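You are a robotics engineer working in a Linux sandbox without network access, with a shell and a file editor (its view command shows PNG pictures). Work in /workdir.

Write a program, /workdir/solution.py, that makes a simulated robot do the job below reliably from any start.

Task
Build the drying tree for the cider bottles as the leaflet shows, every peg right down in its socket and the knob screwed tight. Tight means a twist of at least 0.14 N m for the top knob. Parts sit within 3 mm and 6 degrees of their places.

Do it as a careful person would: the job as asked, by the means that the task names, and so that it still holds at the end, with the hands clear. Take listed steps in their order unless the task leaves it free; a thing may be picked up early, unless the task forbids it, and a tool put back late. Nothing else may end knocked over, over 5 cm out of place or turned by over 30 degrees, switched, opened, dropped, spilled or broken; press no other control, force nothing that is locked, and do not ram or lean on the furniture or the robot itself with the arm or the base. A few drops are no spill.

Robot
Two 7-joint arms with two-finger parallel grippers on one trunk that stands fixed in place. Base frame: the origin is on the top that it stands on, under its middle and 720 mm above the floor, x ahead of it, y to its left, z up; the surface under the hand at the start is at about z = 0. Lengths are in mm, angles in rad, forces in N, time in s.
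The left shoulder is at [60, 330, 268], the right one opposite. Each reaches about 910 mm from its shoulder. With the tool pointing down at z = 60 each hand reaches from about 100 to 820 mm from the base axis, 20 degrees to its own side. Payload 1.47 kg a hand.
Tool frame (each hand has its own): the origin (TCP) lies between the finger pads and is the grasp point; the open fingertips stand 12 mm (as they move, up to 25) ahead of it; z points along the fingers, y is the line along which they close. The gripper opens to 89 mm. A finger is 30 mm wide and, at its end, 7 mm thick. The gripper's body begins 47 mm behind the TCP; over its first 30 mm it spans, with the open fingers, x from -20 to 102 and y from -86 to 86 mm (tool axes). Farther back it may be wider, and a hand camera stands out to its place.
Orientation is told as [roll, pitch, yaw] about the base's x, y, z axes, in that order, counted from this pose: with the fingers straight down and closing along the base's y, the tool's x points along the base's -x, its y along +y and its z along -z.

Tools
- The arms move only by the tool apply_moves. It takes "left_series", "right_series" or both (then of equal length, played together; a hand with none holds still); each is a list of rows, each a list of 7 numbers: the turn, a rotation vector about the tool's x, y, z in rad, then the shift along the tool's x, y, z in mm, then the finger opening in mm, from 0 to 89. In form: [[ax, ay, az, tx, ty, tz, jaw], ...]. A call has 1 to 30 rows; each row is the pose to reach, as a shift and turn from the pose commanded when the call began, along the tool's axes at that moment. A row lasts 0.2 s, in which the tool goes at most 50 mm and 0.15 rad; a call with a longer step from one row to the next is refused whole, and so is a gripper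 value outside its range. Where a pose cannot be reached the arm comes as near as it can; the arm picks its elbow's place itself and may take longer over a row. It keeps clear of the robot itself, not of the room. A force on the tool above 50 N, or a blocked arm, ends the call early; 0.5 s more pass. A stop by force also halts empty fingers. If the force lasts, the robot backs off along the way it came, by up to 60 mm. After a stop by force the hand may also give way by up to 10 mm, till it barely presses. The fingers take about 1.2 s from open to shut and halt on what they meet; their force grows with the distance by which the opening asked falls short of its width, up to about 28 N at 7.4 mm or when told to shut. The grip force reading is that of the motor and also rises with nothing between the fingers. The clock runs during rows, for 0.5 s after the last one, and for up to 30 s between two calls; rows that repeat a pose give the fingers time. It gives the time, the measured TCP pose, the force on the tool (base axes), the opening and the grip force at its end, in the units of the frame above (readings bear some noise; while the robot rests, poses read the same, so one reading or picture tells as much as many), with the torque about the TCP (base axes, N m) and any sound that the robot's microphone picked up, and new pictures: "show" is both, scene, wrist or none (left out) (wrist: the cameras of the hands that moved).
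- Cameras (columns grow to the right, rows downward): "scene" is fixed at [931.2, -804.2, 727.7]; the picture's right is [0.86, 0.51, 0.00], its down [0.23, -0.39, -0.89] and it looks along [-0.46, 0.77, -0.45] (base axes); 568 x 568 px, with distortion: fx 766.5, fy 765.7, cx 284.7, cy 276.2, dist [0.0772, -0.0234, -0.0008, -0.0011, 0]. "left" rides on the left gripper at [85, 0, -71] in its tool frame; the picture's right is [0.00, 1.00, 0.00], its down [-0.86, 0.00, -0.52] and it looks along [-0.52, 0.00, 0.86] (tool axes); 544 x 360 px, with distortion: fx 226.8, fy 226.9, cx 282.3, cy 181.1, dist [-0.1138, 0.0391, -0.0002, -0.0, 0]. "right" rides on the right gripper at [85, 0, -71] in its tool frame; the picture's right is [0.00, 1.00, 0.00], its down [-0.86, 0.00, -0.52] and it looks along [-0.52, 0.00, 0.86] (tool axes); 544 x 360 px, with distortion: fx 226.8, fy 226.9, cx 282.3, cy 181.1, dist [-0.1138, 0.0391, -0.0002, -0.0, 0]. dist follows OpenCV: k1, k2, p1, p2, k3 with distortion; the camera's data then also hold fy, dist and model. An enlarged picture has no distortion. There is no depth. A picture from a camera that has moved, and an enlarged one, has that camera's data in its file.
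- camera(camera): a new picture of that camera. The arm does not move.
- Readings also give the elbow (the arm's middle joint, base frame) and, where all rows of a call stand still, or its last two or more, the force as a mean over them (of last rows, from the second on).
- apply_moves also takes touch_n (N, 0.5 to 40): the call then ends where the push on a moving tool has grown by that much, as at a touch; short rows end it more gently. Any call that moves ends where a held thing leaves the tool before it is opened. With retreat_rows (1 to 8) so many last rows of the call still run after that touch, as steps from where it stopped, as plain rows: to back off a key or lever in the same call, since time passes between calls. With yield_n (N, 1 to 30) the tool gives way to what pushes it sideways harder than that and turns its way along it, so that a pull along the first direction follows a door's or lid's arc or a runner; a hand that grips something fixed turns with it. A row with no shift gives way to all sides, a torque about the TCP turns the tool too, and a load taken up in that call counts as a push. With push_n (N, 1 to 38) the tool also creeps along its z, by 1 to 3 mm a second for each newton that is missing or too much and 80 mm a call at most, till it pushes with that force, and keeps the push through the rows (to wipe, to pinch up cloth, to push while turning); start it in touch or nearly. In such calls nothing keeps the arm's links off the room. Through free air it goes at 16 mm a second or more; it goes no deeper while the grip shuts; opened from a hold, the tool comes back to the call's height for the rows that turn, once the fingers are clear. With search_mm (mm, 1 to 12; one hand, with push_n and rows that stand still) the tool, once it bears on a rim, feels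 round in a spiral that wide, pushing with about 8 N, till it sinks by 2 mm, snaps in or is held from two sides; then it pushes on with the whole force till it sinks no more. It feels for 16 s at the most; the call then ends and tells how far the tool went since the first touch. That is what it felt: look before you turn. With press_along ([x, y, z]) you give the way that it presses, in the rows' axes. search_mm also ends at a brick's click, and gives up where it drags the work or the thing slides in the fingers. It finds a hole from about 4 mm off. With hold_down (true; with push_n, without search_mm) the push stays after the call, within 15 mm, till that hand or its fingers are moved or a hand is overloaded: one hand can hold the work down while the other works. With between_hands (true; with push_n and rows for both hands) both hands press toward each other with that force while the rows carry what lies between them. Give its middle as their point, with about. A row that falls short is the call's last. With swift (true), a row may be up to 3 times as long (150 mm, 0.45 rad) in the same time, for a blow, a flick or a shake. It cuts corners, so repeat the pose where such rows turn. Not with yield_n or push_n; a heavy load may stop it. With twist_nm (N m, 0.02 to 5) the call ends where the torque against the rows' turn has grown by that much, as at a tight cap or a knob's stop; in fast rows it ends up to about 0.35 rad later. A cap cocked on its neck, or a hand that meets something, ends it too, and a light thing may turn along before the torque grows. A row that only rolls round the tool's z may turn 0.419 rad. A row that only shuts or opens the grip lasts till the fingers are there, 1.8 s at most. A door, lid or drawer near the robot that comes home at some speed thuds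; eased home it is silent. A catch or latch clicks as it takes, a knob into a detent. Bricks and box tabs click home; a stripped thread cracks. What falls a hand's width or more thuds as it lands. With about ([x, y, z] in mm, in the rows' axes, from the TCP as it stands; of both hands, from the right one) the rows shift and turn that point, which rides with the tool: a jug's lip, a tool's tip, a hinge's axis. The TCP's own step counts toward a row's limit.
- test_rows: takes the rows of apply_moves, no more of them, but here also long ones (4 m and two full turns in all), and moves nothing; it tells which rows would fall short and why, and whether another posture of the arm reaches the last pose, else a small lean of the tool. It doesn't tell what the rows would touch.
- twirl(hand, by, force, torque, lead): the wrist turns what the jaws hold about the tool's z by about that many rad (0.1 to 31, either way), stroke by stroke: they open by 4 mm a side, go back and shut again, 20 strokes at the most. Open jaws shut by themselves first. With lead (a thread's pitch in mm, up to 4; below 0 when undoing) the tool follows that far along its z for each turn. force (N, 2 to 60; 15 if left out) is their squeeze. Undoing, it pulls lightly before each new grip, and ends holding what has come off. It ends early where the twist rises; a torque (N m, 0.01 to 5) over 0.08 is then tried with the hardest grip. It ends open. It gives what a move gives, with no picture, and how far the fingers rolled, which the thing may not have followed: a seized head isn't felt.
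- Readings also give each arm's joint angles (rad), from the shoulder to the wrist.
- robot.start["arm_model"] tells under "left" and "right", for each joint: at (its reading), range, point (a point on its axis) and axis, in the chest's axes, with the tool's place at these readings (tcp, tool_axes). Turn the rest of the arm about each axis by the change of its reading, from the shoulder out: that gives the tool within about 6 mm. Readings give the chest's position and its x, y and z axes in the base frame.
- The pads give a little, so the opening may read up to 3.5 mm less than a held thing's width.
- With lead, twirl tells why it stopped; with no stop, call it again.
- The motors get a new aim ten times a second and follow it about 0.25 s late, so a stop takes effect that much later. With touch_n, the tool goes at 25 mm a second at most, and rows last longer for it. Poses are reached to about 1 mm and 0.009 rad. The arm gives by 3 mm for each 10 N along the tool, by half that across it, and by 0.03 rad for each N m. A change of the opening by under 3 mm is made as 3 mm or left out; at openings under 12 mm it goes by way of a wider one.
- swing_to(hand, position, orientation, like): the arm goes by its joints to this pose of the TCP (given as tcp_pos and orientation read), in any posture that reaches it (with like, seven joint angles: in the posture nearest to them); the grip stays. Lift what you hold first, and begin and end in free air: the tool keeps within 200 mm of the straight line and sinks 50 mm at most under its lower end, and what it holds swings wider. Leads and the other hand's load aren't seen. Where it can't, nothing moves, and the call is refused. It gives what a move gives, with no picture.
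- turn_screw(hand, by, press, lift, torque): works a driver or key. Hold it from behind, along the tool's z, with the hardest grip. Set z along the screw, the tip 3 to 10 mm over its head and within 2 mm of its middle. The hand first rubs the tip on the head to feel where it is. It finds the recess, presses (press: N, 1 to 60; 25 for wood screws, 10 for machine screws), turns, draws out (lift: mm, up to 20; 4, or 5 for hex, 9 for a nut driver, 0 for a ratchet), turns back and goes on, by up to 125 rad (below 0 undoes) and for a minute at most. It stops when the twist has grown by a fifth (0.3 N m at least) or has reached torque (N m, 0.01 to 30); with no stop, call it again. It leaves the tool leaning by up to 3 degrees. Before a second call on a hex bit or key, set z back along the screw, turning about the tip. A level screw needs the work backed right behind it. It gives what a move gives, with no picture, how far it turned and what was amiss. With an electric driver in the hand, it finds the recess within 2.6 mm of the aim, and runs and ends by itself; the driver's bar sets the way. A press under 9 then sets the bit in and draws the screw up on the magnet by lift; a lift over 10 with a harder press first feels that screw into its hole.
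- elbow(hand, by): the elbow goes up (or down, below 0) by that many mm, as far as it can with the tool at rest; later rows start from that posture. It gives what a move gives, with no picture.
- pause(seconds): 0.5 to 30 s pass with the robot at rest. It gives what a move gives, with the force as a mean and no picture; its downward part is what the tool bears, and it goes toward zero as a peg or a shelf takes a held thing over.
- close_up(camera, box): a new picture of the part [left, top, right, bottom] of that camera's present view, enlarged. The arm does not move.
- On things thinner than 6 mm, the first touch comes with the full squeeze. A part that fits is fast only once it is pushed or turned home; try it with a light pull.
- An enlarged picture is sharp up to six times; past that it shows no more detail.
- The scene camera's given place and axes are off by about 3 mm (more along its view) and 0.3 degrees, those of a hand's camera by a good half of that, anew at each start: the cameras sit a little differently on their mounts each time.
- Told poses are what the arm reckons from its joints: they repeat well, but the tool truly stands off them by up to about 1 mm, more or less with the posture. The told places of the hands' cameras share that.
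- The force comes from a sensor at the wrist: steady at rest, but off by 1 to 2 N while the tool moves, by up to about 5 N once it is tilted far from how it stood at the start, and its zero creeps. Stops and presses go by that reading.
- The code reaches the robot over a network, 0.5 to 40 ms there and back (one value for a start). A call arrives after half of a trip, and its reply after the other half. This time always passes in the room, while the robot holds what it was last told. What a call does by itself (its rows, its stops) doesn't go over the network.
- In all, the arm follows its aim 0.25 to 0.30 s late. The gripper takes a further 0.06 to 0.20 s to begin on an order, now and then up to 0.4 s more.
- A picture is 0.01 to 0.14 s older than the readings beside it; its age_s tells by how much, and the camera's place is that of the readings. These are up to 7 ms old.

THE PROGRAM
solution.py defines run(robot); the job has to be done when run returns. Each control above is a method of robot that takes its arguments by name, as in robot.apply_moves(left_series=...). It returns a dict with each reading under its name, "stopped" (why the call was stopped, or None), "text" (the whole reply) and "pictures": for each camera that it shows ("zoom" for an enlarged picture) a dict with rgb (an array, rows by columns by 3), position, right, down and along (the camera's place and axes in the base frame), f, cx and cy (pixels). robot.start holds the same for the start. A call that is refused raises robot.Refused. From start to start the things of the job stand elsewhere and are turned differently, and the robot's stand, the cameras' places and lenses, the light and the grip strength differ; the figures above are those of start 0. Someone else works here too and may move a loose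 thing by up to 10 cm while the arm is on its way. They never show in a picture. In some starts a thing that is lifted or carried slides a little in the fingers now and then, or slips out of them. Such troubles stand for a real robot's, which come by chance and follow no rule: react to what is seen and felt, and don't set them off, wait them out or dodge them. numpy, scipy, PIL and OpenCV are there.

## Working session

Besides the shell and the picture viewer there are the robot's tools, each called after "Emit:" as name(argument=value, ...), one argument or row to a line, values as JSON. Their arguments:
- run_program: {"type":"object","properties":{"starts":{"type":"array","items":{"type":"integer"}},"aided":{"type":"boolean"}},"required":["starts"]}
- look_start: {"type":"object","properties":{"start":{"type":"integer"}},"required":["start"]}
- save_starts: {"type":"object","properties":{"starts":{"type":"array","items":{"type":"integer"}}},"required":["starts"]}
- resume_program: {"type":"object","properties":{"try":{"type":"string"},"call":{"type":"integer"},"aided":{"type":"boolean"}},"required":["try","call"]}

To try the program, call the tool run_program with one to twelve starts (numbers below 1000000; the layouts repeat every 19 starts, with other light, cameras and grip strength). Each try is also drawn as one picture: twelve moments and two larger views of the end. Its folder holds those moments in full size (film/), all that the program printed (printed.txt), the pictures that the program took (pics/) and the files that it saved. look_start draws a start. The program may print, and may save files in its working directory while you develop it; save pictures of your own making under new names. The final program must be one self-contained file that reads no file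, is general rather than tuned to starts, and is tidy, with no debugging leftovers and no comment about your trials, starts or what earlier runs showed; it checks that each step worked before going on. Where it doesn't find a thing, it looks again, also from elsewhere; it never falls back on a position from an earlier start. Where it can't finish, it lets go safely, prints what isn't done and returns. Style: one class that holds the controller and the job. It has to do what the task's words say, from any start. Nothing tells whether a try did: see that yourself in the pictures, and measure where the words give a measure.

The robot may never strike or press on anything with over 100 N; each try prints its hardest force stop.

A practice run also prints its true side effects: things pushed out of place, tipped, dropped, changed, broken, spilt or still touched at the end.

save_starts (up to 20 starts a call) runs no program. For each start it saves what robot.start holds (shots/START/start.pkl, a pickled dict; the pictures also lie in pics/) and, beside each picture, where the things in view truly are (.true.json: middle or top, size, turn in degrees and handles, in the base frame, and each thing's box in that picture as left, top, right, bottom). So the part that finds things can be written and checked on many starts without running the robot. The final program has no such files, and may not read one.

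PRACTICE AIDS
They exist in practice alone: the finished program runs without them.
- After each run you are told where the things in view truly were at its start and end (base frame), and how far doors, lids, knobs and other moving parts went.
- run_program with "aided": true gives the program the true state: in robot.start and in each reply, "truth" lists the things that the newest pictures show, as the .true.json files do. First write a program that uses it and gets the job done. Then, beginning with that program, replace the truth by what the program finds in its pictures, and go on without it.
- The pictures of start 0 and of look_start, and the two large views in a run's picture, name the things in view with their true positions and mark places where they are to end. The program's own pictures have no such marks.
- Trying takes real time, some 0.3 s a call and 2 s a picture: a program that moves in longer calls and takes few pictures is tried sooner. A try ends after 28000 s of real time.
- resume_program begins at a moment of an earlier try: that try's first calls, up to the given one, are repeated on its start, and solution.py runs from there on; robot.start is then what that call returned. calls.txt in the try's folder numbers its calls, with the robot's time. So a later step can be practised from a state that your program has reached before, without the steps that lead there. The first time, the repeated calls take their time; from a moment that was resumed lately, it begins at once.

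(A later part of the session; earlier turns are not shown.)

```bash
cd /workdir && cat src/a_head.py src/c_class.py
```

```text
"""Builds the bottle drying tree: red tier, six pegs, green tier, knob, six more pegs.

Lengths are in mm and angles in rad. A pose is a 4 x 4 matrix in the base frame. Each part has its
origin in the middle of its foot and its z along its axis. Parts are found by their colour and
measured by fitting their edges in enlarged pictures; a held part is lined up with its seat by
measuring both with the same camera.
"""
from itertools import product

import cv2
import numpy as np
from scipy.optimize import linear_sum_assignment
from scipy.spatial.transform import Rotation

HANDS = ("left", "right")
X, Y, Z = np.eye(3)
DOWN = np.diag([-1.0, 1.0, -1.0])  # tool axes at orientation [0, 0, 0]
SIXTH = np.pi / 3
NO_WAY = 1e3  # the cost of what can't be reached

# The parts.
HUB_TOP, HEX_H, TIER_H, STUD_H = 50.0, 20.0, 115.0, 10.0
SOCKET_TILT, MOUTH_R, MOUTH_Z, SOCKET_DEPTH = np.radians(35), 45.85, 45.0, 28.0
PEG_L, PEG_END_R = 120.0, 4.25
RACK_TOP = 29.0
RACK_HOLES = [(x, y, 6.0) for x in (-52, 0, 52) for y in (-26, 26)]
SPIGOT_PLAY = 0.06  # how far a tier can turn either way on its spigot
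THREAD_PITCH = 1.5

# The hand as balls (x, y, z, radius) in the tool frame, without the fingers.
HAND_BALLS = [(0, y, z, r) for y in (-24, 24) for z, r in ((-72, 29), (-118, 36))] + [
    (92, 0, -82, 24), (58, 0, -108, 14), (-36, 0, -98, 25), (0, 0, -168, 48), (0, 0, -238, 50)]
FINGER_ENDS = [(-15, 0, 23), (15, 0, 23)]  # the corners of the fingers as they grip
PALM = 46.3  # from the TCP back to the gripper's body
REACH = 880.0  # from a shoulder to the farthest part on the table that can be taken
SELF_MARGIN = 13.0  # the least that the robot keeps between a hand and an arm
SHOULDER_ROOM = 155.0  # what a shoulder needs round it to turn on its column
TREE_ROOM = 247.0  # from a column to the tree's axis, for a hand to get at the sockets on that side
ARM_GIVE = 0.7  # at the most, in mm for each newton
COLUMN, UPPER_ARM, ELBOW, FOREARM, HAND = 6, 9, 12, 17, 26  # where an arm's column ends and its parts begin, in balls
# The robot's own mast and its clamp as capsules (end, end, radius).
MAST = [((0, 10, 100), (-165, 10, 700), 30), ((-165, 10, 700), (-150, 10, 830), 45),
        ((-110, 5, 105), (45, 5, 105), 28), ((0, 0, 0), (0, 0, 50), 58)]


# ---------------------------------------------------------------------- geometry

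def unit(v):
    v = np.asarray(v, float)
    return v / np.maximum(np.linalg.norm(v, axis=-1, keepdims=True), 1e-12)


def turn(rotvec):
    return Rotation.from_rotvec(rotvec).as_matrix()


def frame(at=(0, 0, 0), axes=np.eye(3)):
    pose = np.eye(4)
    pose[:3, :3], pose[:3, 3] = axes, at
    return pose


def upright(at, yaw):
    return frame(at, turn(Z * yaw))


def nudge(move):
    """The pose for a shift and a rotation vector."""
    return frame(move[:3], turn(move[3:]))


def place(pose, points):
    return np.asarray(points, float) @ pose[:3, :3].T + pose[:3, 3]


def inverse(pose):
    return frame(-pose[:3, :3].T @ pose[:3, 3], pose[:3, :3].T)


def shifted(pose, by):
    """The pose shifted along the base's axes."""
    return frame(pose[:3, 3] + by, pose[:3, :3])


def ahead(pose, mm):
    """The pose shifted along its own z."""
    return pose @ frame(Z * mm)


def rolled(pose, angle):
    """The pose turned about its own z."""
    return pose @ upright((0, 0, 0), angle)


def wrap(angle, period=2 * np.pi):
    return (angle + period / 2) % period - period / 2


def yaw_of(pose):
    return np.arctan2(pose[1, 0], pose[0, 0])


def tilt_of(pose):
    return np.arccos(np.clip(pose[2, 2], -1, 1))


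def distance(pose, other):
    return np.linalg.norm(pose[:3, 3] - other[:3, 3])


def lattice(*ranges):
    return np.stack(np.meshgrid(*ranges, indexing="ij"), -1).astype(float)


def gap_to_capsules(points, capsules):
    """Distance of each point from the nearest of the capsules (end, end, radius)."""
    if not capsules:
        return np.full(points.shape[:-1], 1e3)
    a, b, r = (np.array(column, np.float32) for column in zip(*capsules))
    flat, along = points.reshape(-1, 3).astype(np.float32), b - a
    length2 = (along ** 2).sum(1) + 1e-6
    reach = flat @ along.T - (a * along).sum(1)
    t = np.clip(reach / length2, 0, 1)
    to_a = (flat ** 2).sum(1)[:, None] - 2 * flat @ a.T + (a ** 2).sum(1)
    gaps = np.sqrt(np.maximum(to_a - t * (2 * reach - t * length2), 0)) - r
    return gaps.min(1).reshape(points.shape[:-1])


def hidden(points, eye, cylinders):
    """Which points lie behind one of the cylinders (end, end, radius), as seen from the eye."""
    a, b, r = (np.array(column, float) for column in zip(*cylinders))
    height, axis = np.linalg.norm(b - a, axis=1), unit(b - a)
    ray, start = unit(eye - points), points[:, None] - a
    start_z, ray_z = (start * axis).sum(2), ray @ axis.T + 1e-9
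    slope = np.maximum(1 - ray_z ** 2, 1e-9)
    half = (start * ray[:, None]).sum(2) - start_z * ray_z
    root2 = half ** 2 - slope * ((start ** 2).sum(2) - start_z ** 2 - r ** 2)
    root, ends = np.sqrt(np.maximum(root2, 0)), np.sort([-start_z / ray_z, (height - start_z) / ray_z], 0)
    enters = np.maximum(np.maximum((-half - root) / slope, ends[0]), 1.0)
    leaves = np.minimum(np.minimum((root - half) / slope, ends[1]), np.linalg.norm(eye - points, axis=1)[:, None])
    return ((root2 > 0) & (leaves > enters)).any(1)


def placed(pose, capsules):
    return [(place(pose, a), place(pose, b), r) for a, b, r in capsules]


def socket_seat(k):
    """Pose of a peg that is right down in socket k, in its tier's frame."""
    return ahead(upright((0, 0, 0), k * SIXTH) @ frame((MOUTH_R, 0, MOUTH_Z), turn(Y * SOCKET_TILT)), -SOCKET_DEPTH)


# ---------------------------------------------------------------------- grips

THINGS = ("dish", "red", "green", "knob", "rack 0", "rack 1")
PEGS = [f"peg {i}" for i in range(12)]
NOWHERE = "table", frame(Z * -5000)  # the holder and pose of a part that has not been seen
ROLLS = np.arange(12) * np.pi / 6
TILTS = (0.0, -0.3, 0.3, -0.6, 0.6, -0.8)  # between the tool and a part's axis, for grips that can't be straight
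# For each kind of part: the TCP's height on it, its width there and the opening to come with.
GRIPS = {"dish": (48, 42, 70), "red": (95, 42, 89), "green": (95, 42, 89), "knob": (33, 36.7, 70), "peg": (105, 12, 36)}
# For a fallen part: the tilt at which it lies still, and where it may be taken. That is by its column or, failing that,
# by a socket: the width there, the opening to come with, and poses on the part with z along what is gripped.
FALLEN = {"red": 2.0, "green": 1.92, **dict.fromkeys(["knob", *PEGS], np.pi / 2)}
END_OVER_END = frame(Z * PEG_L, DOWN)  # a peg's two ends are alike
TIER_HANDLES = [(42, 64, [frame(Z * height) for height in (70, 85, 105)]),
                (19.5, 33, [ahead(socket_seat(k), SOCKET_DEPTH - 2) for k in range(6)])]
HANDLES = {"red": TIER_HANDLES, "green": TIER_HANDLES, "knob": [(36.7, 59, [frame(Z * 21)])],
           "peg": [(12, 32, [ahead(end, height) for end in (np.eye(4), END_OVER_END)]) for height in (105, 80)]}
LEANS = np.linspace(-1.05, 1.05, 15)  # of the tool, from the vertical
# What each part goes on, and its pose there.
SEATS = {"red": ("dish", upright(Z * HUB_TOP, SIXTH / 2)), "green": ("red", upright(Z * TIER_H, SIXTH / 2)),
         "knob": ("green", frame(Z * TIER_H))}
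# How far above its seat a part first meets what it goes on.
ENTRY = {"red": HEX_H, "green": HEX_H, "knob": STUD_H, "peg": SOCKET_DEPTH}
STROKE = 2.6  # of the wrist on the knob; a longer one would draw the elbow outward
KNOB_TORQUE = 0.22  # N m
DISH_SHIFT = 44.0  # the most that the dish is slid from its place
# Where a hand looks when something is missing.
SURVEY = [(250, -100, 0), (550, 250, 0), (300, 100, 0), (300, 600, 0), (500, -200, 0), (750, 450, 0), (650, 0, 0),
          (250, -450, 0)]
LOOKOUT = 390.0  # the height of the tool for that, over all that may stand or lie there
VANTAGES = [(-50, 0), (50, 0), (-20, -130), (-20, 130), (0, -260), (0, 260)]  # of the tool from what it looks at


def grip_on(name, tilt, roll=0.0):
    """Pose of the tool that grips a part, in the part's frame. The knob is taken by its flats."""
    at, yaw = Z * GRIPS[kind_of(name)][0], roll + np.pi / 12 * (name == "knob")
    return upright(at, yaw) @ frame(axes=turn(Y * tilt) @ DOWN)


def fallen_grips(name, pose, handle):
    """Tool poses to grip a fallen part by a handle, with the fingers level and clear of the floor."""
    axis, at = (pose @ handle)[:3, 2:].T
    floor = max(0.0, place(pose, shape_of(name)["body"])[:, 2].min())
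    rolls = ROLLS if abs(axis[2]) > 0.99 else ROLLS[::3] if name == "knob" else ROLLS[::6]
    for roll, lean in product(rolls + np.arctan2(axis[1], axis[0]), LEANS):
        tool = ahead(frame(at, turn(Z * roll) @ turn(Y * lean) @ DOWN), -10)
        yield shifted(tool, Z * max(0.0, floor + 3 - place(tool, FINGER_ENDS)[:, 2].min()))


def wanted_grip(name, pose, lean):
    """The tool pose that comes nearest to a straight grip on a part at this pose, leaning so far at the most."""
    top = pose[:3, 2] + 0.01 * pose[:3, 0]
    axes = turn(Z * np.arctan2(top[1], top[0])) @ turn(Y * min(tilt_of(pose), lean)) @ DOWN
    return ahead(frame(place(pose, Z * GRIPS[kind_of(name)][0]), axes), -15)


def grip_tilt(grip):
    """The tilt of a tool pose against the z of the frame that it is given in."""
    return np.arctan2(grip[2, 0], -grip[2, 2])


def poised(name, seat):
    """Pose of a part that is held ready over its seat, with room for it to have slid to the fingertips."""
    return shifted(ahead(seat, ENTRY[kind_of(name)] + 8), (38 if name in ("red", "green") else 26) * Z)


def palm_on_peg(tilt, roll):
    """Pose of the tool whose palm lies on a peg's top, in the peg's frame."""
    top = (PEG_L - GRIPS["peg"][0]) * np.cos(tilt) + PEG_END_R * abs(np.sin(tilt))
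    return ahead(grip_on("peg", tilt, roll), PALM - top)


class BottleTree:
    """The controller and the job. A step that fails raises RuntimeError and is then tried afresh."""

    def __init__(self, robot):
        self.robot, self.state = robot, dict(robot.start)
        self.jaw = dict.fromkeys(HANDS, 89.0)
        self.arms = {hand: self.read_arm(hand) for hand in HANDS}
        self.mount = {camera: np.eye(4) for camera in (*HANDS, "scene")}  # errors of the cameras' told poses
        self.calibrated = set()  # the cameras for which that is known
        self.lens = {hand: (self.view(hand, robot.start["pictures"][hand]), self.pose(hand)) for hand in HANDS}
        self.missing = list(THINGS)
        # Each part's holder (the table, a hand or another part) and its pose on that holder.
        self.parts = dict.fromkeys(THINGS, NOWHERE)
        self.parts.update({peg: (f"rack {i // 6}", frame(RACK_HOLES[i % 6])) for i, peg in enumerate(PEGS)})
        self.ground = {}  # where each part was last seen on the table
        self.leaflet = []  # its hull, once it has been seen
        self.upset = False  # once something has fallen, a missing tier or knob may lie anyhow
        self.fallen = set()  # those that are not known to stand on the table
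        self.circled = []  # where they have been looked for
        self.at_work = None
        self.width = self.opening = None  # of what that hand has reached for, and of the fingers as they came
        self.way_out = None  # the free pose from which the hand at work went in
        self.shunned = []  # such poses from which something went wrong
        self.proud = None  # a peg in its socket that may not be right down yet
        self.parks = {hand: self.parking(hand) for hand in HANDS}
        self.dice = np.random.default_rng(0)

    # ------------------------------------------------------------------ where things are

    def where(self, name):
        if name == "table":
            return np.eye(4)
        if name in HANDS:
            return self.pose(name)
        holder, local = self.parts[name]
        return self.where(holder) @ local

    def note(self, name, pose, holder=None):
        holder = holder or self.parts[name][0]
        self.parts[name] = holder, inverse(self.where(holder)) @ pose

    def lowest(self, name):
        """The part at the bottom of the stack that this one is in."""
        holder = self.parts[name][0]
        return self.lowest(holder) if holder in self.parts else name

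    def on(self, holder):
        return [name for name in self.parts if self.parts[name][0] == holder]

    def capsules(self, which, skip):
        """The hulls or the solids of all parts but those to skip."""
        return [capsule for name in self.parts if name not in skip
                for capsule in placed(self.where(name), shape_of(name)[which])]

    def bench(self):
        """A pose between the racks, with its x across their line, toward the side where the tiers stood."""
        a, b, *tiers = (self.ground[name][:3, 3] * (1, 1, 0) for name in ("rack 0", "rack 1", "red", "green"))
        front = np.cross(Z, b - a)
        front *= np.sign(front @ (sum(tiers) - 2 * a))
        return upright((a + b) / 2, np.arctan2(front[1], front[0]))

    def clear_ground(self):
        """Strips of table, from the dish to the other parts, on which nothing unknown stands.

        For fallen parts more room is needed, so the bench's front, away from the leaflet, is then added.
        """
        if "dish" not in self.ground:
            return []
        dish = self.ground["dish"][:3, 3] * (1, 1, 0)
        strips = [(dish, dish, 130)] + [
            (dish, point * (1, 1, 0), 60) for name, pose in self.ground.items()
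            for point in place(pose, RACK_HOLES if kind_of(name) == "rack" else [(0, 0, 0)])]
        if self.upset and all(name in self.ground for name in THINGS):
            strips += placed(self.bench(), [((220, -390, 0), (220, 390, 0), 220)])
        return strips
```

```bash
cd /workdir && cat src/f_job.py
```

```text
    # ------------------------------------------------------------------ handling parts

    def lose(self, name, why="is not where it was"):
        """Has a part looked for again, together with what it stands on."""
        self.missing.append(self.lowest(name))
        raise RuntimeError(f"the {name} {why}")

    def distrust(self, name, why):
        """Gives up a part's pose. If it is held it will be set down; if not, it may lie anyhow."""
        self.upset = True
        if name in FALLEN:
            self.fallen.add(name)
        raise RuntimeError(f"the {name} {why}")

    def mislay(self, name, why):
        """Notes that a part is no longer with its holder."""
        self.note(name, upright(self.where(name)[:3, 3] * (1, 1, 0), 0.0), "table")
        self.missing.append(name)
        self.distrust(name, why)

    def feels(self, hand):
        return abs(self.state[hand + "_grip_width"] - self.width) < 4 and self.state[hand + "_grasp_force"] > 8

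    def check_load(self, hand):
        """Feels whether the fingers still have what they hold. A grip that seems weak is felt a second time."""
        for name in self.on(hand):
            if not self.feels(hand):
                self.call("pause", seconds=0.6)
            if not self.feels(hand):
                self.way_out = shifted(self.pose(hand) if self.way_out is None else self.way_out, 70 * Z)
                self.mislay(name, f"slipped out of the {hand} hand")

    def holding(self, names):
        """The hand that holds one of these parts, and which; or None twice."""
        return next(((self.parts[name][0], name) for name in names if self.parts[name][0] in HANDS), (None, None))

    def pick_courses(self, name, pose, tilt):
        return [[ahead(pose, up) @ grip_on(name, tilt, roll) for up in (85, 0, 140)] for roll in ROLLS]

    def put_courses(self, name, seats, grip):
        rolls = (0, STROKE / 2, STROKE, STROKE / 2) if name == "knob" else (0,)
        return [[poised(name, seat) @ grip, *(rolled(seat @ grip, roll) for roll in rolls),
                 ahead(seat @ grip, -85)] for seat in seats]

    def efforts(self, hand, name, poses, putting):
        """For each pose and tilt: the cost of taking the part from there, or of putting it there."""
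        courses = [course for pose in poses for tilt in TILTS for course in (
            self.put_courses(name, [rolled(pose, roll) for roll in ROLLS], grip_on(name, tilt)) if putting
            else self.pick_courses(name, pose, tilt))]
        jaw, self.jaw[hand] = self.jaw[hand], GRIPS[kind_of(name)][2]
        cost = self.postures(hand, courses, name, alone=True)[1]
        self.jaw[hand] = jaw
        return cost.reshape(len(poses), len(TILTS), -1).min(2) + 5 * np.abs(TILTS)

    def choose(self, name, seat, hands=HANDS, most_tilt=1.0):
        """The hand and the tilt that suit both where a part is and where it goes."""
        cost = np.array([self.efforts(hand, name, [self.where(name)], False)[0]
                         + self.efforts(hand, name, [seat], True)[0] for hand in hands])
        cost += NO_WAY * (np.abs(TILTS) > most_tilt)
        if cost.min() >= NO_WAY:
            self.lose(name, "or its place is out of reach")
        hand, tilt = np.unravel_index(cost.argmin(), cost.shape)
        return hands[hand], TILTS[tilt]

    def better_hand(self, name, courses, jaw, extra=0.0):
        """The hand that suits the courses better. Its fingers are opened so wide."""
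        jaws, self.jaw = self.jaw, dict.fromkeys(HANDS, jaw)
        cost = {hand: (self.postures(hand, courses, name, alone=True)[1] + extra).min() for hand in HANDS}
        hand, self.jaw = min(HANDS, key=lambda hand: cost[hand] - (hand == self.at_work)), jaws
        self.set_jaw(hand, jaw)
        return hand

    def reach_for(self, hand, name, courses):
        """Brings the open fingers round a part. It is measured on the way down, in case it has been moved."""
        _, self.width, self.opening = GRIPS[kind_of(name)]
        self.set_jaw(hand, self.opening)
        grip = inverse(self.where(name)) @ courses[self.approach(hand, courses, name)][1]
        for up in (85, 45):
            self.move(hand, ahead(self.where(name), up) @ grip)
            if not self.sight(hand, name):
                self.lose(name)
        self.move(hand, ahead(self.where(name), 40) @ grip, settle=0)
        self.move(hand, self.where(name) @ grip, pace=5, touch_n=6)

    def grasp(self, hand, name, point):
        """Shuts the fingers on a part at this point of it."""
        if abs(self.set_jaw(hand, 0) - self.width) > 3:
            self.lose(name)
        held = inverse(self.pose(hand)) @ self.where(name)
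        self.parts[name] = hand, shifted(held, -Y * place(held, point))

    def fetch(self, name, hand, tilt):
        """Picks a standing part up, no higher than it needs to come free."""
        self.reach_for(hand, name, self.pick_courses(name, self.where(name), tilt))
        self.grasp(hand, name, Z * GRIPS[kind_of(name)][0])
        self.move(hand, shifted(self.pose(hand), 35 * self.where(name)[:3, 2]), pace=10, settle=0)
        if name in PEGS:
            self.move(hand, shifted(self.pose(hand), 105 * Z))

    def free_grips(self, name, handles):
        """Handles of a fallen part and tool poses for them that leave room for the hand and the shutting fingers."""
        pose, balls = self.where(name), np.array(HAND_BALLS)
        own, everything = placed(pose, shape_of(name)["hull"]), self.capsules("hull", [])
        sides = np.outer((-1, 1), np.linspace(self.width, self.opening, 3) / 2 + 7).ravel()
        fingers = lattice((-15, 0, 15), sides, (-5, 10, 23)).reshape(-1, 3)
        return [(handle, tool) for handle in handles for tool in fallen_grips(name, pose, handle)
                if (gap_to_capsules(place(tool, balls[:, :3]), own) > balls[:, 3] - 3).all()
                and gap_to_capsules(place(tool, fingers), everything).min() > 0]

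    def pick_up(self, name):
        """Picks a fallen part up, leaning the hand toward the part's top as far as there is room."""
        for self.width, self.opening, handles in HANDLES[kind_of(name)]:
            grips = self.free_grips(name, handles)
            courses = [[ahead(tool, -85), tool] for _, tool in grips]
            extra = np.array([30 * np.arccos(-np.sign(handle[2, 2]) * self.where(name)[:3, 2] @ tool[:3, 2])
                              for handle, tool in grips])
            hand = grips and self.better_hand(name, courses, self.opening, extra)
            if hand and self.postures(hand, courses, name, alone=True)[1].min() < NO_WAY:
                break
        else:
            self.lose(name, "can't be picked up where it seems to lie")
        handle, tool = grips[self.approach(hand, courses, name, extra)]
        self.move(hand, ahead(tool, -45), settle=0)
        if self.line(hand, tool, pace=5, touch_n=5):
            self.lose(name)
        self.grasp(hand, name, handle[:3, 3])
        if handle[2, 2] < 0:
            self.note(name, self.where(name) @ END_OVER_END)
        lifted = shifted(self.pose(hand), 25 * Z)
        self.move(hand, lifted, pace=10)
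        ways = [[shifted(lifted, way * mm) for mm in (35, 70, 110)] for way in (Z, -lifted[:3, 2])]
        self.move(hand, min(ways, key=lambda way: self.postures(hand, [[stop] for stop in way])[1].sum())[-1])

    def take(self, name, seat):
        """Gets a part from the table into a hand, held as its seat needs. Returns that hand."""
        most_tilt = 1.0
        for _ in range(16):
            hand = self.holding([name])[0]
            if not hand and name in self.fallen:
                self.pick_up(name)
            elif not hand:
                self.fetch(name, *self.choose(name, seat, HANDS, most_tilt))
            elif name in self.fallen or name == "knob" and abs(grip_tilt(inverse(self.parts[name][1]))) > 0.1:
                self.set_down(hand, name)
                most_tilt = 0.0 if name == "knob" else 1.0
                if name in PEGS and tilt_of(self.where(name)) < 0.1:
                    self.fallen.remove(name)  # a standing peg shows better from close by, as it is fetched
                elif name in self.fallen:
                    self.missing.append(name)
                    self.find([hand])
            else:
                return hand
        raise RuntimeError(f"can't get a good hold of the {name}")

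    def carry(self, hand, name, pose):
        self.move(hand, pose @ inverse(self.parts[name][1]))

    def bring(self, hand, name, base, seats):
        """Lines the held part up just over one of the seats on the base, and returns that seat."""
        entry = ENTRY[kind_of(name)]
        for _ in range(3):
            last = self.where(base)
            courses = self.put_courses(name, [last @ seat for seat in seats], inverse(self.parts[name][1]))
            seat = seats[self.approach(hand, courses, name)]
            for _ in range(3):
                self.carry(hand, name, poised(name, self.where(base) @ seat))
                view = self.zoom(hand, [name, base], 10)
                if not self.measure_load(view, hand) and name not in PEGS:
                    self.distrust(name, "hangs askew in the fingers")
                if not self.measure(view, base) or distance(last, self.where(base)) > 12:
                    break
                if distance(self.where(name), poised(name, self.where(base) @ seat)) < 3:
                    self.carry(hand, name, ahead(self.where(base) @ seat, entry + 8))
                    return self.where(base) @ seat
            self.inspect(hand, base)
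        raise RuntimeError(f"can't line up the {name} with the {base}")

    def push_down(self, hand, seat, grip, push):
        """Goes down a seat's axis till the hand pushes so hard. Returns how far short of the seat that is."""
        self.line(hand, ahead(seat, -3 - ARM_GIVE * push) @ grip, pace=2, touch_n=push)
        return (inverse(seat @ grip) @ self.pose(hand))[2, 3] / grip[2, 2]

    def lower(self, hand, name, seat, push):
        return self.push_down(hand, seat, inverse(self.parts[name][1]), push)

    def insert(self, hand, name, seat, push):
        """Lowers the held part, feeling round for the way in if it lands on the rim. Returns how short it stays."""
        rim, short = ENTRY[kind_of(name)] - 5, self.lower(hand, name, seat, push)
        if short > rim:
            self.line(hand, self.pose(hand), push_n=10, search_mm=4, press_along=(-self.parts[name][1][:3, 2]).tolist())
            short = (inverse(seat) @ self.where(name))[2, 3]
        return short

    def release(self, hand, name, holder, pose):
        """Lets go of a part that sits at this pose and draws the hand back."""
        self.note(name, pose, holder)
        self.set_jaw(hand, self.opening)
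        self.move(hand, ahead(self.pose(hand), -85))

    def free_seats(self, name, rest):
        """Poses on known clear ground, away from the other parts, for a part that is tilted as in rest."""
        dish, others, seats = self.where("dish")[:3, 3] * (1, 1, 0), self.capsules("hull", [name]), []
        for pose, share, roll in product(self.ground.values(), (0.6, 0.8, 1.0), ROLLS):
            spot = dish + share * (pose[:3, 3] * (1, 1, 0) - dish)
            points = place(upright((0, 0, 0), roll) @ rest, shape_of(name)["body"])
            at = spot - (*points.mean(0)[:2], points[:, 2].min())
            if np.linalg.norm(spot - dish) > 140 and gap_to_capsules(points + at, others).min() > 18:
                seats.append(upright(at, roll) @ rest)
        return seats

    def regrip_efforts(self, name, seats):
        """For each seat: the cost of taking the held part from there again. The less a hand can lean, the worse."""
        leans, parts = LEANS[:7:-2], dict(self.parts)
        courses = [[ahead(wanted_grip(name, seat, lean), -back) for back in (85, 0)]
                   for seat in seats for lean in leans]
        self.parts[name] = NOWHERE
        cost = np.min([self.postures(hand, courses, name, alone=True)[1] for hand in HANDS], 0)
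        self.parts = parts
        return np.minimum((cost.reshape(len(seats), -1) + 60 * (leans[0] - leans)).min(1), 150)

    def set_down(self, hand, name):
        """Stands the held part where it can be taken well, or lays it there if it is held too badly for that."""
        grip, rests = inverse(self.parts[name][1]), [np.eye(4)]
        if name in self.fallen:
            rests += sorted((frame(axes=turn(Y * lean) @ DOWN @ grip[:3, :3].T) for lean in LEANS),
                            key=lambda rest: abs(tilt_of(rest) - FALLEN[name]))
        for rest in rests:
            seats = self.free_seats(name, rest)
            courses = [[shifted(seat, 85 * Z) @ grip, seat @ grip, ahead(seat @ grip, -85)] for seat in seats]
            if seats and self.postures(hand, courses, name, alone=True)[1].min() < NO_WAY:
                break
        else:
            raise RuntimeError(f"there is no room to set the {name} down")
        seat = seats[self.approach(hand, courses, name, self.regrip_efforts(name, seats))]
        self.shunned.append(self.way_out)  # if the part has to be set down again, this place was no good
        self.carry(hand, name, shifted(seat, 48 * Z))
        self.line(hand, shifted(seat, -12 * Z) @ grip, pace=2, touch_n=4)
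        self.release(hand, name, "table", seat)

    def check_down(self, hand, name):
        """Looks whether a tier or the knob is right down on its base."""
        seen = self.measure(self.zoom(hand, [name]), name, 6) or self.overlook(hand, name)
        if not seen or abs(self.where(name)[2, 3] - self.standing(name)[2, 3]) > 2.5:
            self.mislay(name, "is not right down")

    # ------------------------------------------------------------------ the job

    def get_ready(self):
        for hand in HANDS:
            if hand not in self.calibrated:
                self.calibrate(hand)
                self.find_leaflet()
        self.inspect("right", "dish")

    def make_room(self):
        """Slides the dish out a little, by its hub, if it stands too near to an arm's column."""
        def lack(pose):
            return TREE_ROOM - min(distance(pose, frame(arm["point"][0] * (1, 1, 0))) for arm in self.arms.values())

        dish, others = self.where("dish"), self.capsules("hull", ["dish"])
        if lack(dish) < 8:
            return
        goals = [shifted(dish, shift) for shift in ring(min(lack(dish), DISH_SHIFT), 0, 24)[:, 0]]
        goal = min([dish] + [goal for goal in goals if gap_to_capsules(place(goal, RIM), others).min() > 15], key=lack)
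        courses = [[pose @ grip_on("dish", 0.0, roll) for pose in (ahead(dish, 85), dish, goal)] for roll in ROLLS]
        hand = self.better_hand("dish", courses, GRIPS["dish"][2])
        self.reach_for(hand, "dish", courses)
        self.grasp(hand, "dish", Z * GRIPS["dish"][0])
        aim = shifted(self.pose(hand), (goal - dish)[:3, 3])
        for _ in range(2):  # the arm gives under the drag
            self.line(hand, aim, pace=5)
        self.release(hand, "dish", "table", self.where("dish"))
        self.inspect(hand, "dish")

    def put_tier(self, name):
        """Sets a tier on its spigot."""
        base, seat = SEATS[name]
        if self.parts[name][0] != base:
            hand = self.take(name, self.where(base) @ seat)
            seat = self.bring(hand, name, base, [rolled(seat, k * SIXTH) for k in range(6)])
            if not -6 < self.insert(hand, name, seat, 10) < 4:
                self.distrust(name, "does not go on its spigot")
            self.release(hand, name, base, seat)
        self.check_down(self.at_work, name)

    def put_pegs(self, tier, all_round=True):
        """Fills a tier's sockets; unless all round, not those in which a peg would keep a shoulder from turning."""
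        def wanted():
            return [k for k in self.free_sockets(tier) if all_round or all(
                distance(ahead(self.where(tier) @ socket_seat(k), PEG_L), frame(arm["point"][0])) > SHOULDER_ROOM
                for arm in self.arms.values())]

        while self.proud or wanted():
            if self.proud:
                self.press_home(self.proud, tier)
            else:
                self.put_peg(tier, wanted())

    def free_sockets(self, tier):
        taken = [self.parts[peg][1] for peg in self.on(tier) if peg in PEGS]
        return [k for k in range(6) if all(distance(socket_seat(k), peg) > 10 for peg in taken)]

    def next_peg(self, tier, wanted):
        """Shares the loose pegs out to the free sockets. Returns the hardest of the wanted jobs: peg, socket, hand."""
        pegs = [peg for peg in PEGS if self.parts[peg][0] not in ("red", "green")]
        sockets = [(name, k) for name in ("red", "green") for k in self.free_sockets(name)]
        taking = np.array([[self.efforts(hand, peg, [self.where(peg)], False)[0] for peg in pegs] for hand in HANDS])
        parts, putting = dict(self.parts), []
        for name, k in sockets:
            if name != tier:
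                self.parts.update(green=SEATS["green"], knob=SEATS["knob"])
            seat = self.where(name) @ socket_seat(k)
            putting.append([self.efforts(hand, pegs[0], [seat], True)[0] for hand in HANDS])
        self.parts = parts
        cost = (taking[:, :, None] + np.swapaxes(putting, 0, 1)[:, None]).min(3)
        cost[HANDS.index(self.at_work)] -= 0.5
        pairs = [(i, j) for i, j in zip(*linear_sum_assignment(cost.min(0))) if sockets[j] in product([tier], wanted)]
        i, j = max(pairs, key=lambda pair: cost[(slice(None), *pair)].min())
        return pegs[i], sockets[j][1], HANDS[cost[:, i, j].argmin()]

    def put_peg(self, tier, sockets):
        """Pushes a peg into one of the sockets as hard as the fingers can without its sliding in them."""
        for peg in self.fallen.intersection(PEGS):
            self.take(peg, self.where(tier) @ socket_seat(sockets[0]))
        hand, peg = self.holding(PEGS)
        if not hand:
            peg, k, hand = self.next_peg(tier, sockets)
            self.fetch(peg, *self.choose(peg, self.where(tier) @ socket_seat(k), [hand]))
            sockets = [k]
        seat = self.bring(hand, peg, tier, [rolled(socket_seat(k), roll) for k in sockets for roll in ROLLS])
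        short = self.insert(hand, peg, seat, 16)
        if not -8 < short < SOCKET_DEPTH - 5:
            raise RuntimeError(f"the {peg} does not go into its socket")
        self.proud = peg
        self.release(hand, peg, tier, seat)
        if -2.5 < short < 1.0 and self.sits(hand, peg):
            self.proud = None

    def press_home(self, peg, tier):
        """Presses on a peg's top with the palm, and feels how far it still stands out."""
        palms = [palm_on_peg(tilt, roll) for tilt in TILTS for roll in ROLLS]
        seat, extra = self.where(peg), 5 * np.abs(np.repeat(TILTS, len(ROLLS)))
        courses = [[ahead(ahead(seat, 25) @ palm, -70), ahead(seat, 25) @ palm, seat @ palm] for palm in palms]
        hand = self.better_hand(peg, courses, GRIPS["peg"][2], extra)
        palm = palms[self.approach(hand, courses, peg, extra)]
        if not self.sight(hand, tier):
            self.lose(tier)
        seat = self.where(peg)
        for push in (28, 38):
            self.move(hand, ahead(seat, 25) @ palm)
            short = self.push_down(hand, seat, palm, push)
            self.move(hand, shifted(self.pose(hand), 30 * seat[:3, 2]))
            if short < 1.5:
                break
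        self.move(hand, self.way_out)
        if not -6 < short < 2.5:
            raise RuntimeError(f"the {peg} is not right down in its socket")
        self.proud = None

    def put_knob(self):
        """Screws the knob onto the green tier's stud."""
        seat = SEATS["knob"][1]
        if self.parts["knob"][0] == "green":
            hand = self.at_work
            self.reach_for(hand, "knob", self.put_courses(
                "knob", [rolled(self.where("knob"), roll) for roll in ROLLS], grip_on("knob", 0.0)))
        else:
            hand = self.take("knob", self.where("green") @ seat)
            self.lower(hand, "knob", self.bring(hand, "knob", "green", [rolled(seat, roll) for roll in ROLLS]), 4)
            self.note("knob", self.where("knob"), "green")
        self.tighten(hand)
        self.release(hand, "knob", "green", self.where("green") @ seat)
        self.check_down(hand, "knob")

    def tighten(self, hand):
        """Turns the knob stroke by stroke, following it down its thread, till it takes the full twist."""
        start, left = self.pose(hand), self.parts["knob"][1][2, 3] - TIER_H
        for strokes in range(1, 25):
            reply = self.call("twirl", hand=hand, by=STROKE, force=20, torque=KNOB_TORQUE, lead=THREAD_PITCH)
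            self.jaw[hand] = reply[hand + "_grip_width"]
            if "torque asked" in reply["text"]:
                return
            self.move(hand, ahead(start, min(strokes * STROKE / (2 * np.pi) * THREAD_PITCH, left)))
        raise RuntimeError("the knob does not get tight")

    def twist_of(self, tier):
        """How far a tier is turned from its place in the tree."""
        return wrap(yaw_of(self.where(tier)) - yaw_of(self.where("dish")) - SIXTH / 2 * (tier == "red"), SIXTH)

    def centre_tiers(self):
        """Turns the tiers to the middle of their play. The green one takes the red one along."""
        for _ in range(3):
            courses = [[ahead(rolled(self.where("green"), roll), TIER_H + up) @ frame(axes=DOWN) for up in (85, 1)]
                       for roll in ROLLS]
            hand = self.better_hand("green", courses, GRIPS["green"][2])
            self.approach(hand, courses, "green")
            if not (self.sight(hand, "red") and self.sight(hand, "green")):
                self.lose("green")
            red = self.twist_of("red")
            if max(abs(red), abs(self.twist_of("green"))) < 0.035:
                return
            self.reach_for(hand, "green", courses)
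            self.set_jaw(hand, 0)
            middle = rolled(self.pose(hand), self.twist_of("green"))
            if abs(red) > 0.02:
                self.line(hand, rolled(middle, np.sign(red) * SPIGOT_PLAY))
            self.line(hand, middle)
            self.release(hand, "green", "red", rolled(self.where("green"), -self.twist_of("green")))

    def back_out(self):
        """Takes the hand at work back to where it went in."""
        hand = self.at_work
        if self.way_out is not None:
            self.shunned.append(self.way_out)
            if not self.on(hand) and not self.jaw[hand]:
                self.set_jaw(hand, min(89.0, self.state[hand + "_grip_width"] + 24))
            self.line(hand, self.way_out, pace=15)

    def attempt(self, step, *arguments):
        """Does a step, trying afresh after a setback. Says whether it is done."""
        for tried in range(8):
            try:
                if tried:
                    self.back_out()
                self.find([self.at_work] if self.at_work else HANDS)
                self.find_leaflet()
                step(*arguments)
                return True
            except (RuntimeError, self.robot.Refused) as setback:
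                print("Setback:", setback)
        return False

    def clear_hands(self):
        """Sets down what may still be held and parks the hand at work."""
        for hand in HANDS:
            for name in self.on(hand):
                self.set_down(hand, name)
        if self.at_work:
            self.make_way(self.at_work, [])

    def give_up(self):
        for step in (self.back_out, self.clear_hands):
            try:
                step()
            except (RuntimeError, self.robot.Refused) as setback:
                print("Setback:", setback)

    def build(self):
        steps = [("finding the parts", self.get_ready), ("making room for the tree", self.make_room),
                 ("the red tier", self.put_tier, "red"), ("the red tier's pegs", self.put_pegs, "red"),
                 ("the green tier", self.put_tier, "green"), ("the knob", self.put_knob),
                 ("the green tier's pegs", self.put_pegs, "green", False), ("centring the tiers", self.centre_tiers),
                 ("any peg beside a shoulder", self.put_pegs, "green"), ("parking the hands", self.clear_hands)]
        for i, (_, *step) in enumerate(steps):
            if not self.attempt(*step):
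                self.give_up()
                print("Not done:", ", ".join(step[0] for step in steps[i:]))
                return
        print("The tree is built.")
```

```bash
cd /workdir && for r in 047_start24 047_start30 047_start22 047_start36; do echo == $r; grep -E 'FAIL|leant|blocked' runs/$r/log.txt | cut -c1-160 | head -12; done
```

```text
== 047_start24
88 FAIL in put_peg: the peg 0 slipped out of the left hand
155 FAIL in put_peg: the peg 8 slipped out of the right hand
258 FAIL in put_peg: the peg 2 slipped out of the left hand
== 047_start30
83 FAIL in put_peg: the peg 7 slipped out of the left hand
148 FAIL in put_peg: the peg 3 slipped out of the left hand
167 FAIL in pick_up: the peg 3 can't be picked up where it seems to lie
167 FAIL in take: the peg 3 can't be picked up where it seems to lie
167 FAIL in put_peg: the peg 3 can't be picked up where it seems to lie
185 FAIL in pick_up: the peg 3 can't be picked up where it seems to lie
185 FAIL in take: the peg 3 can't be picked up where it seems to lie
185 FAIL in put_peg: the peg 3 can't be picked up where it seems to lie
203 FAIL in pick_up: the peg 3 can't be picked up where it seems to lie
203 FAIL in take: the peg 3 can't be picked up where it seems to lie
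203 FAIL in put_peg: the peg 3 can't be picked up where it seems to lie
221 FAIL in pick_up: the peg 3 can't be picked up where it seems to lie
== 047_start22
116 FAIL in put_peg: the peg 7 slipped out of the right hand
183 FAIL in put_peg: the peg 9 slipped out of the right hand
253 FAIL in put_peg: the peg 1 slipped out of the left hand
== 047_start36
77 FAIL in put_peg: the peg 6 slipped out of the left hand
147 FAIL in put_peg: the peg 8 slipped out of the left hand
218 FAIL in put_peg: the peg 4 slipped out of the left hand
```

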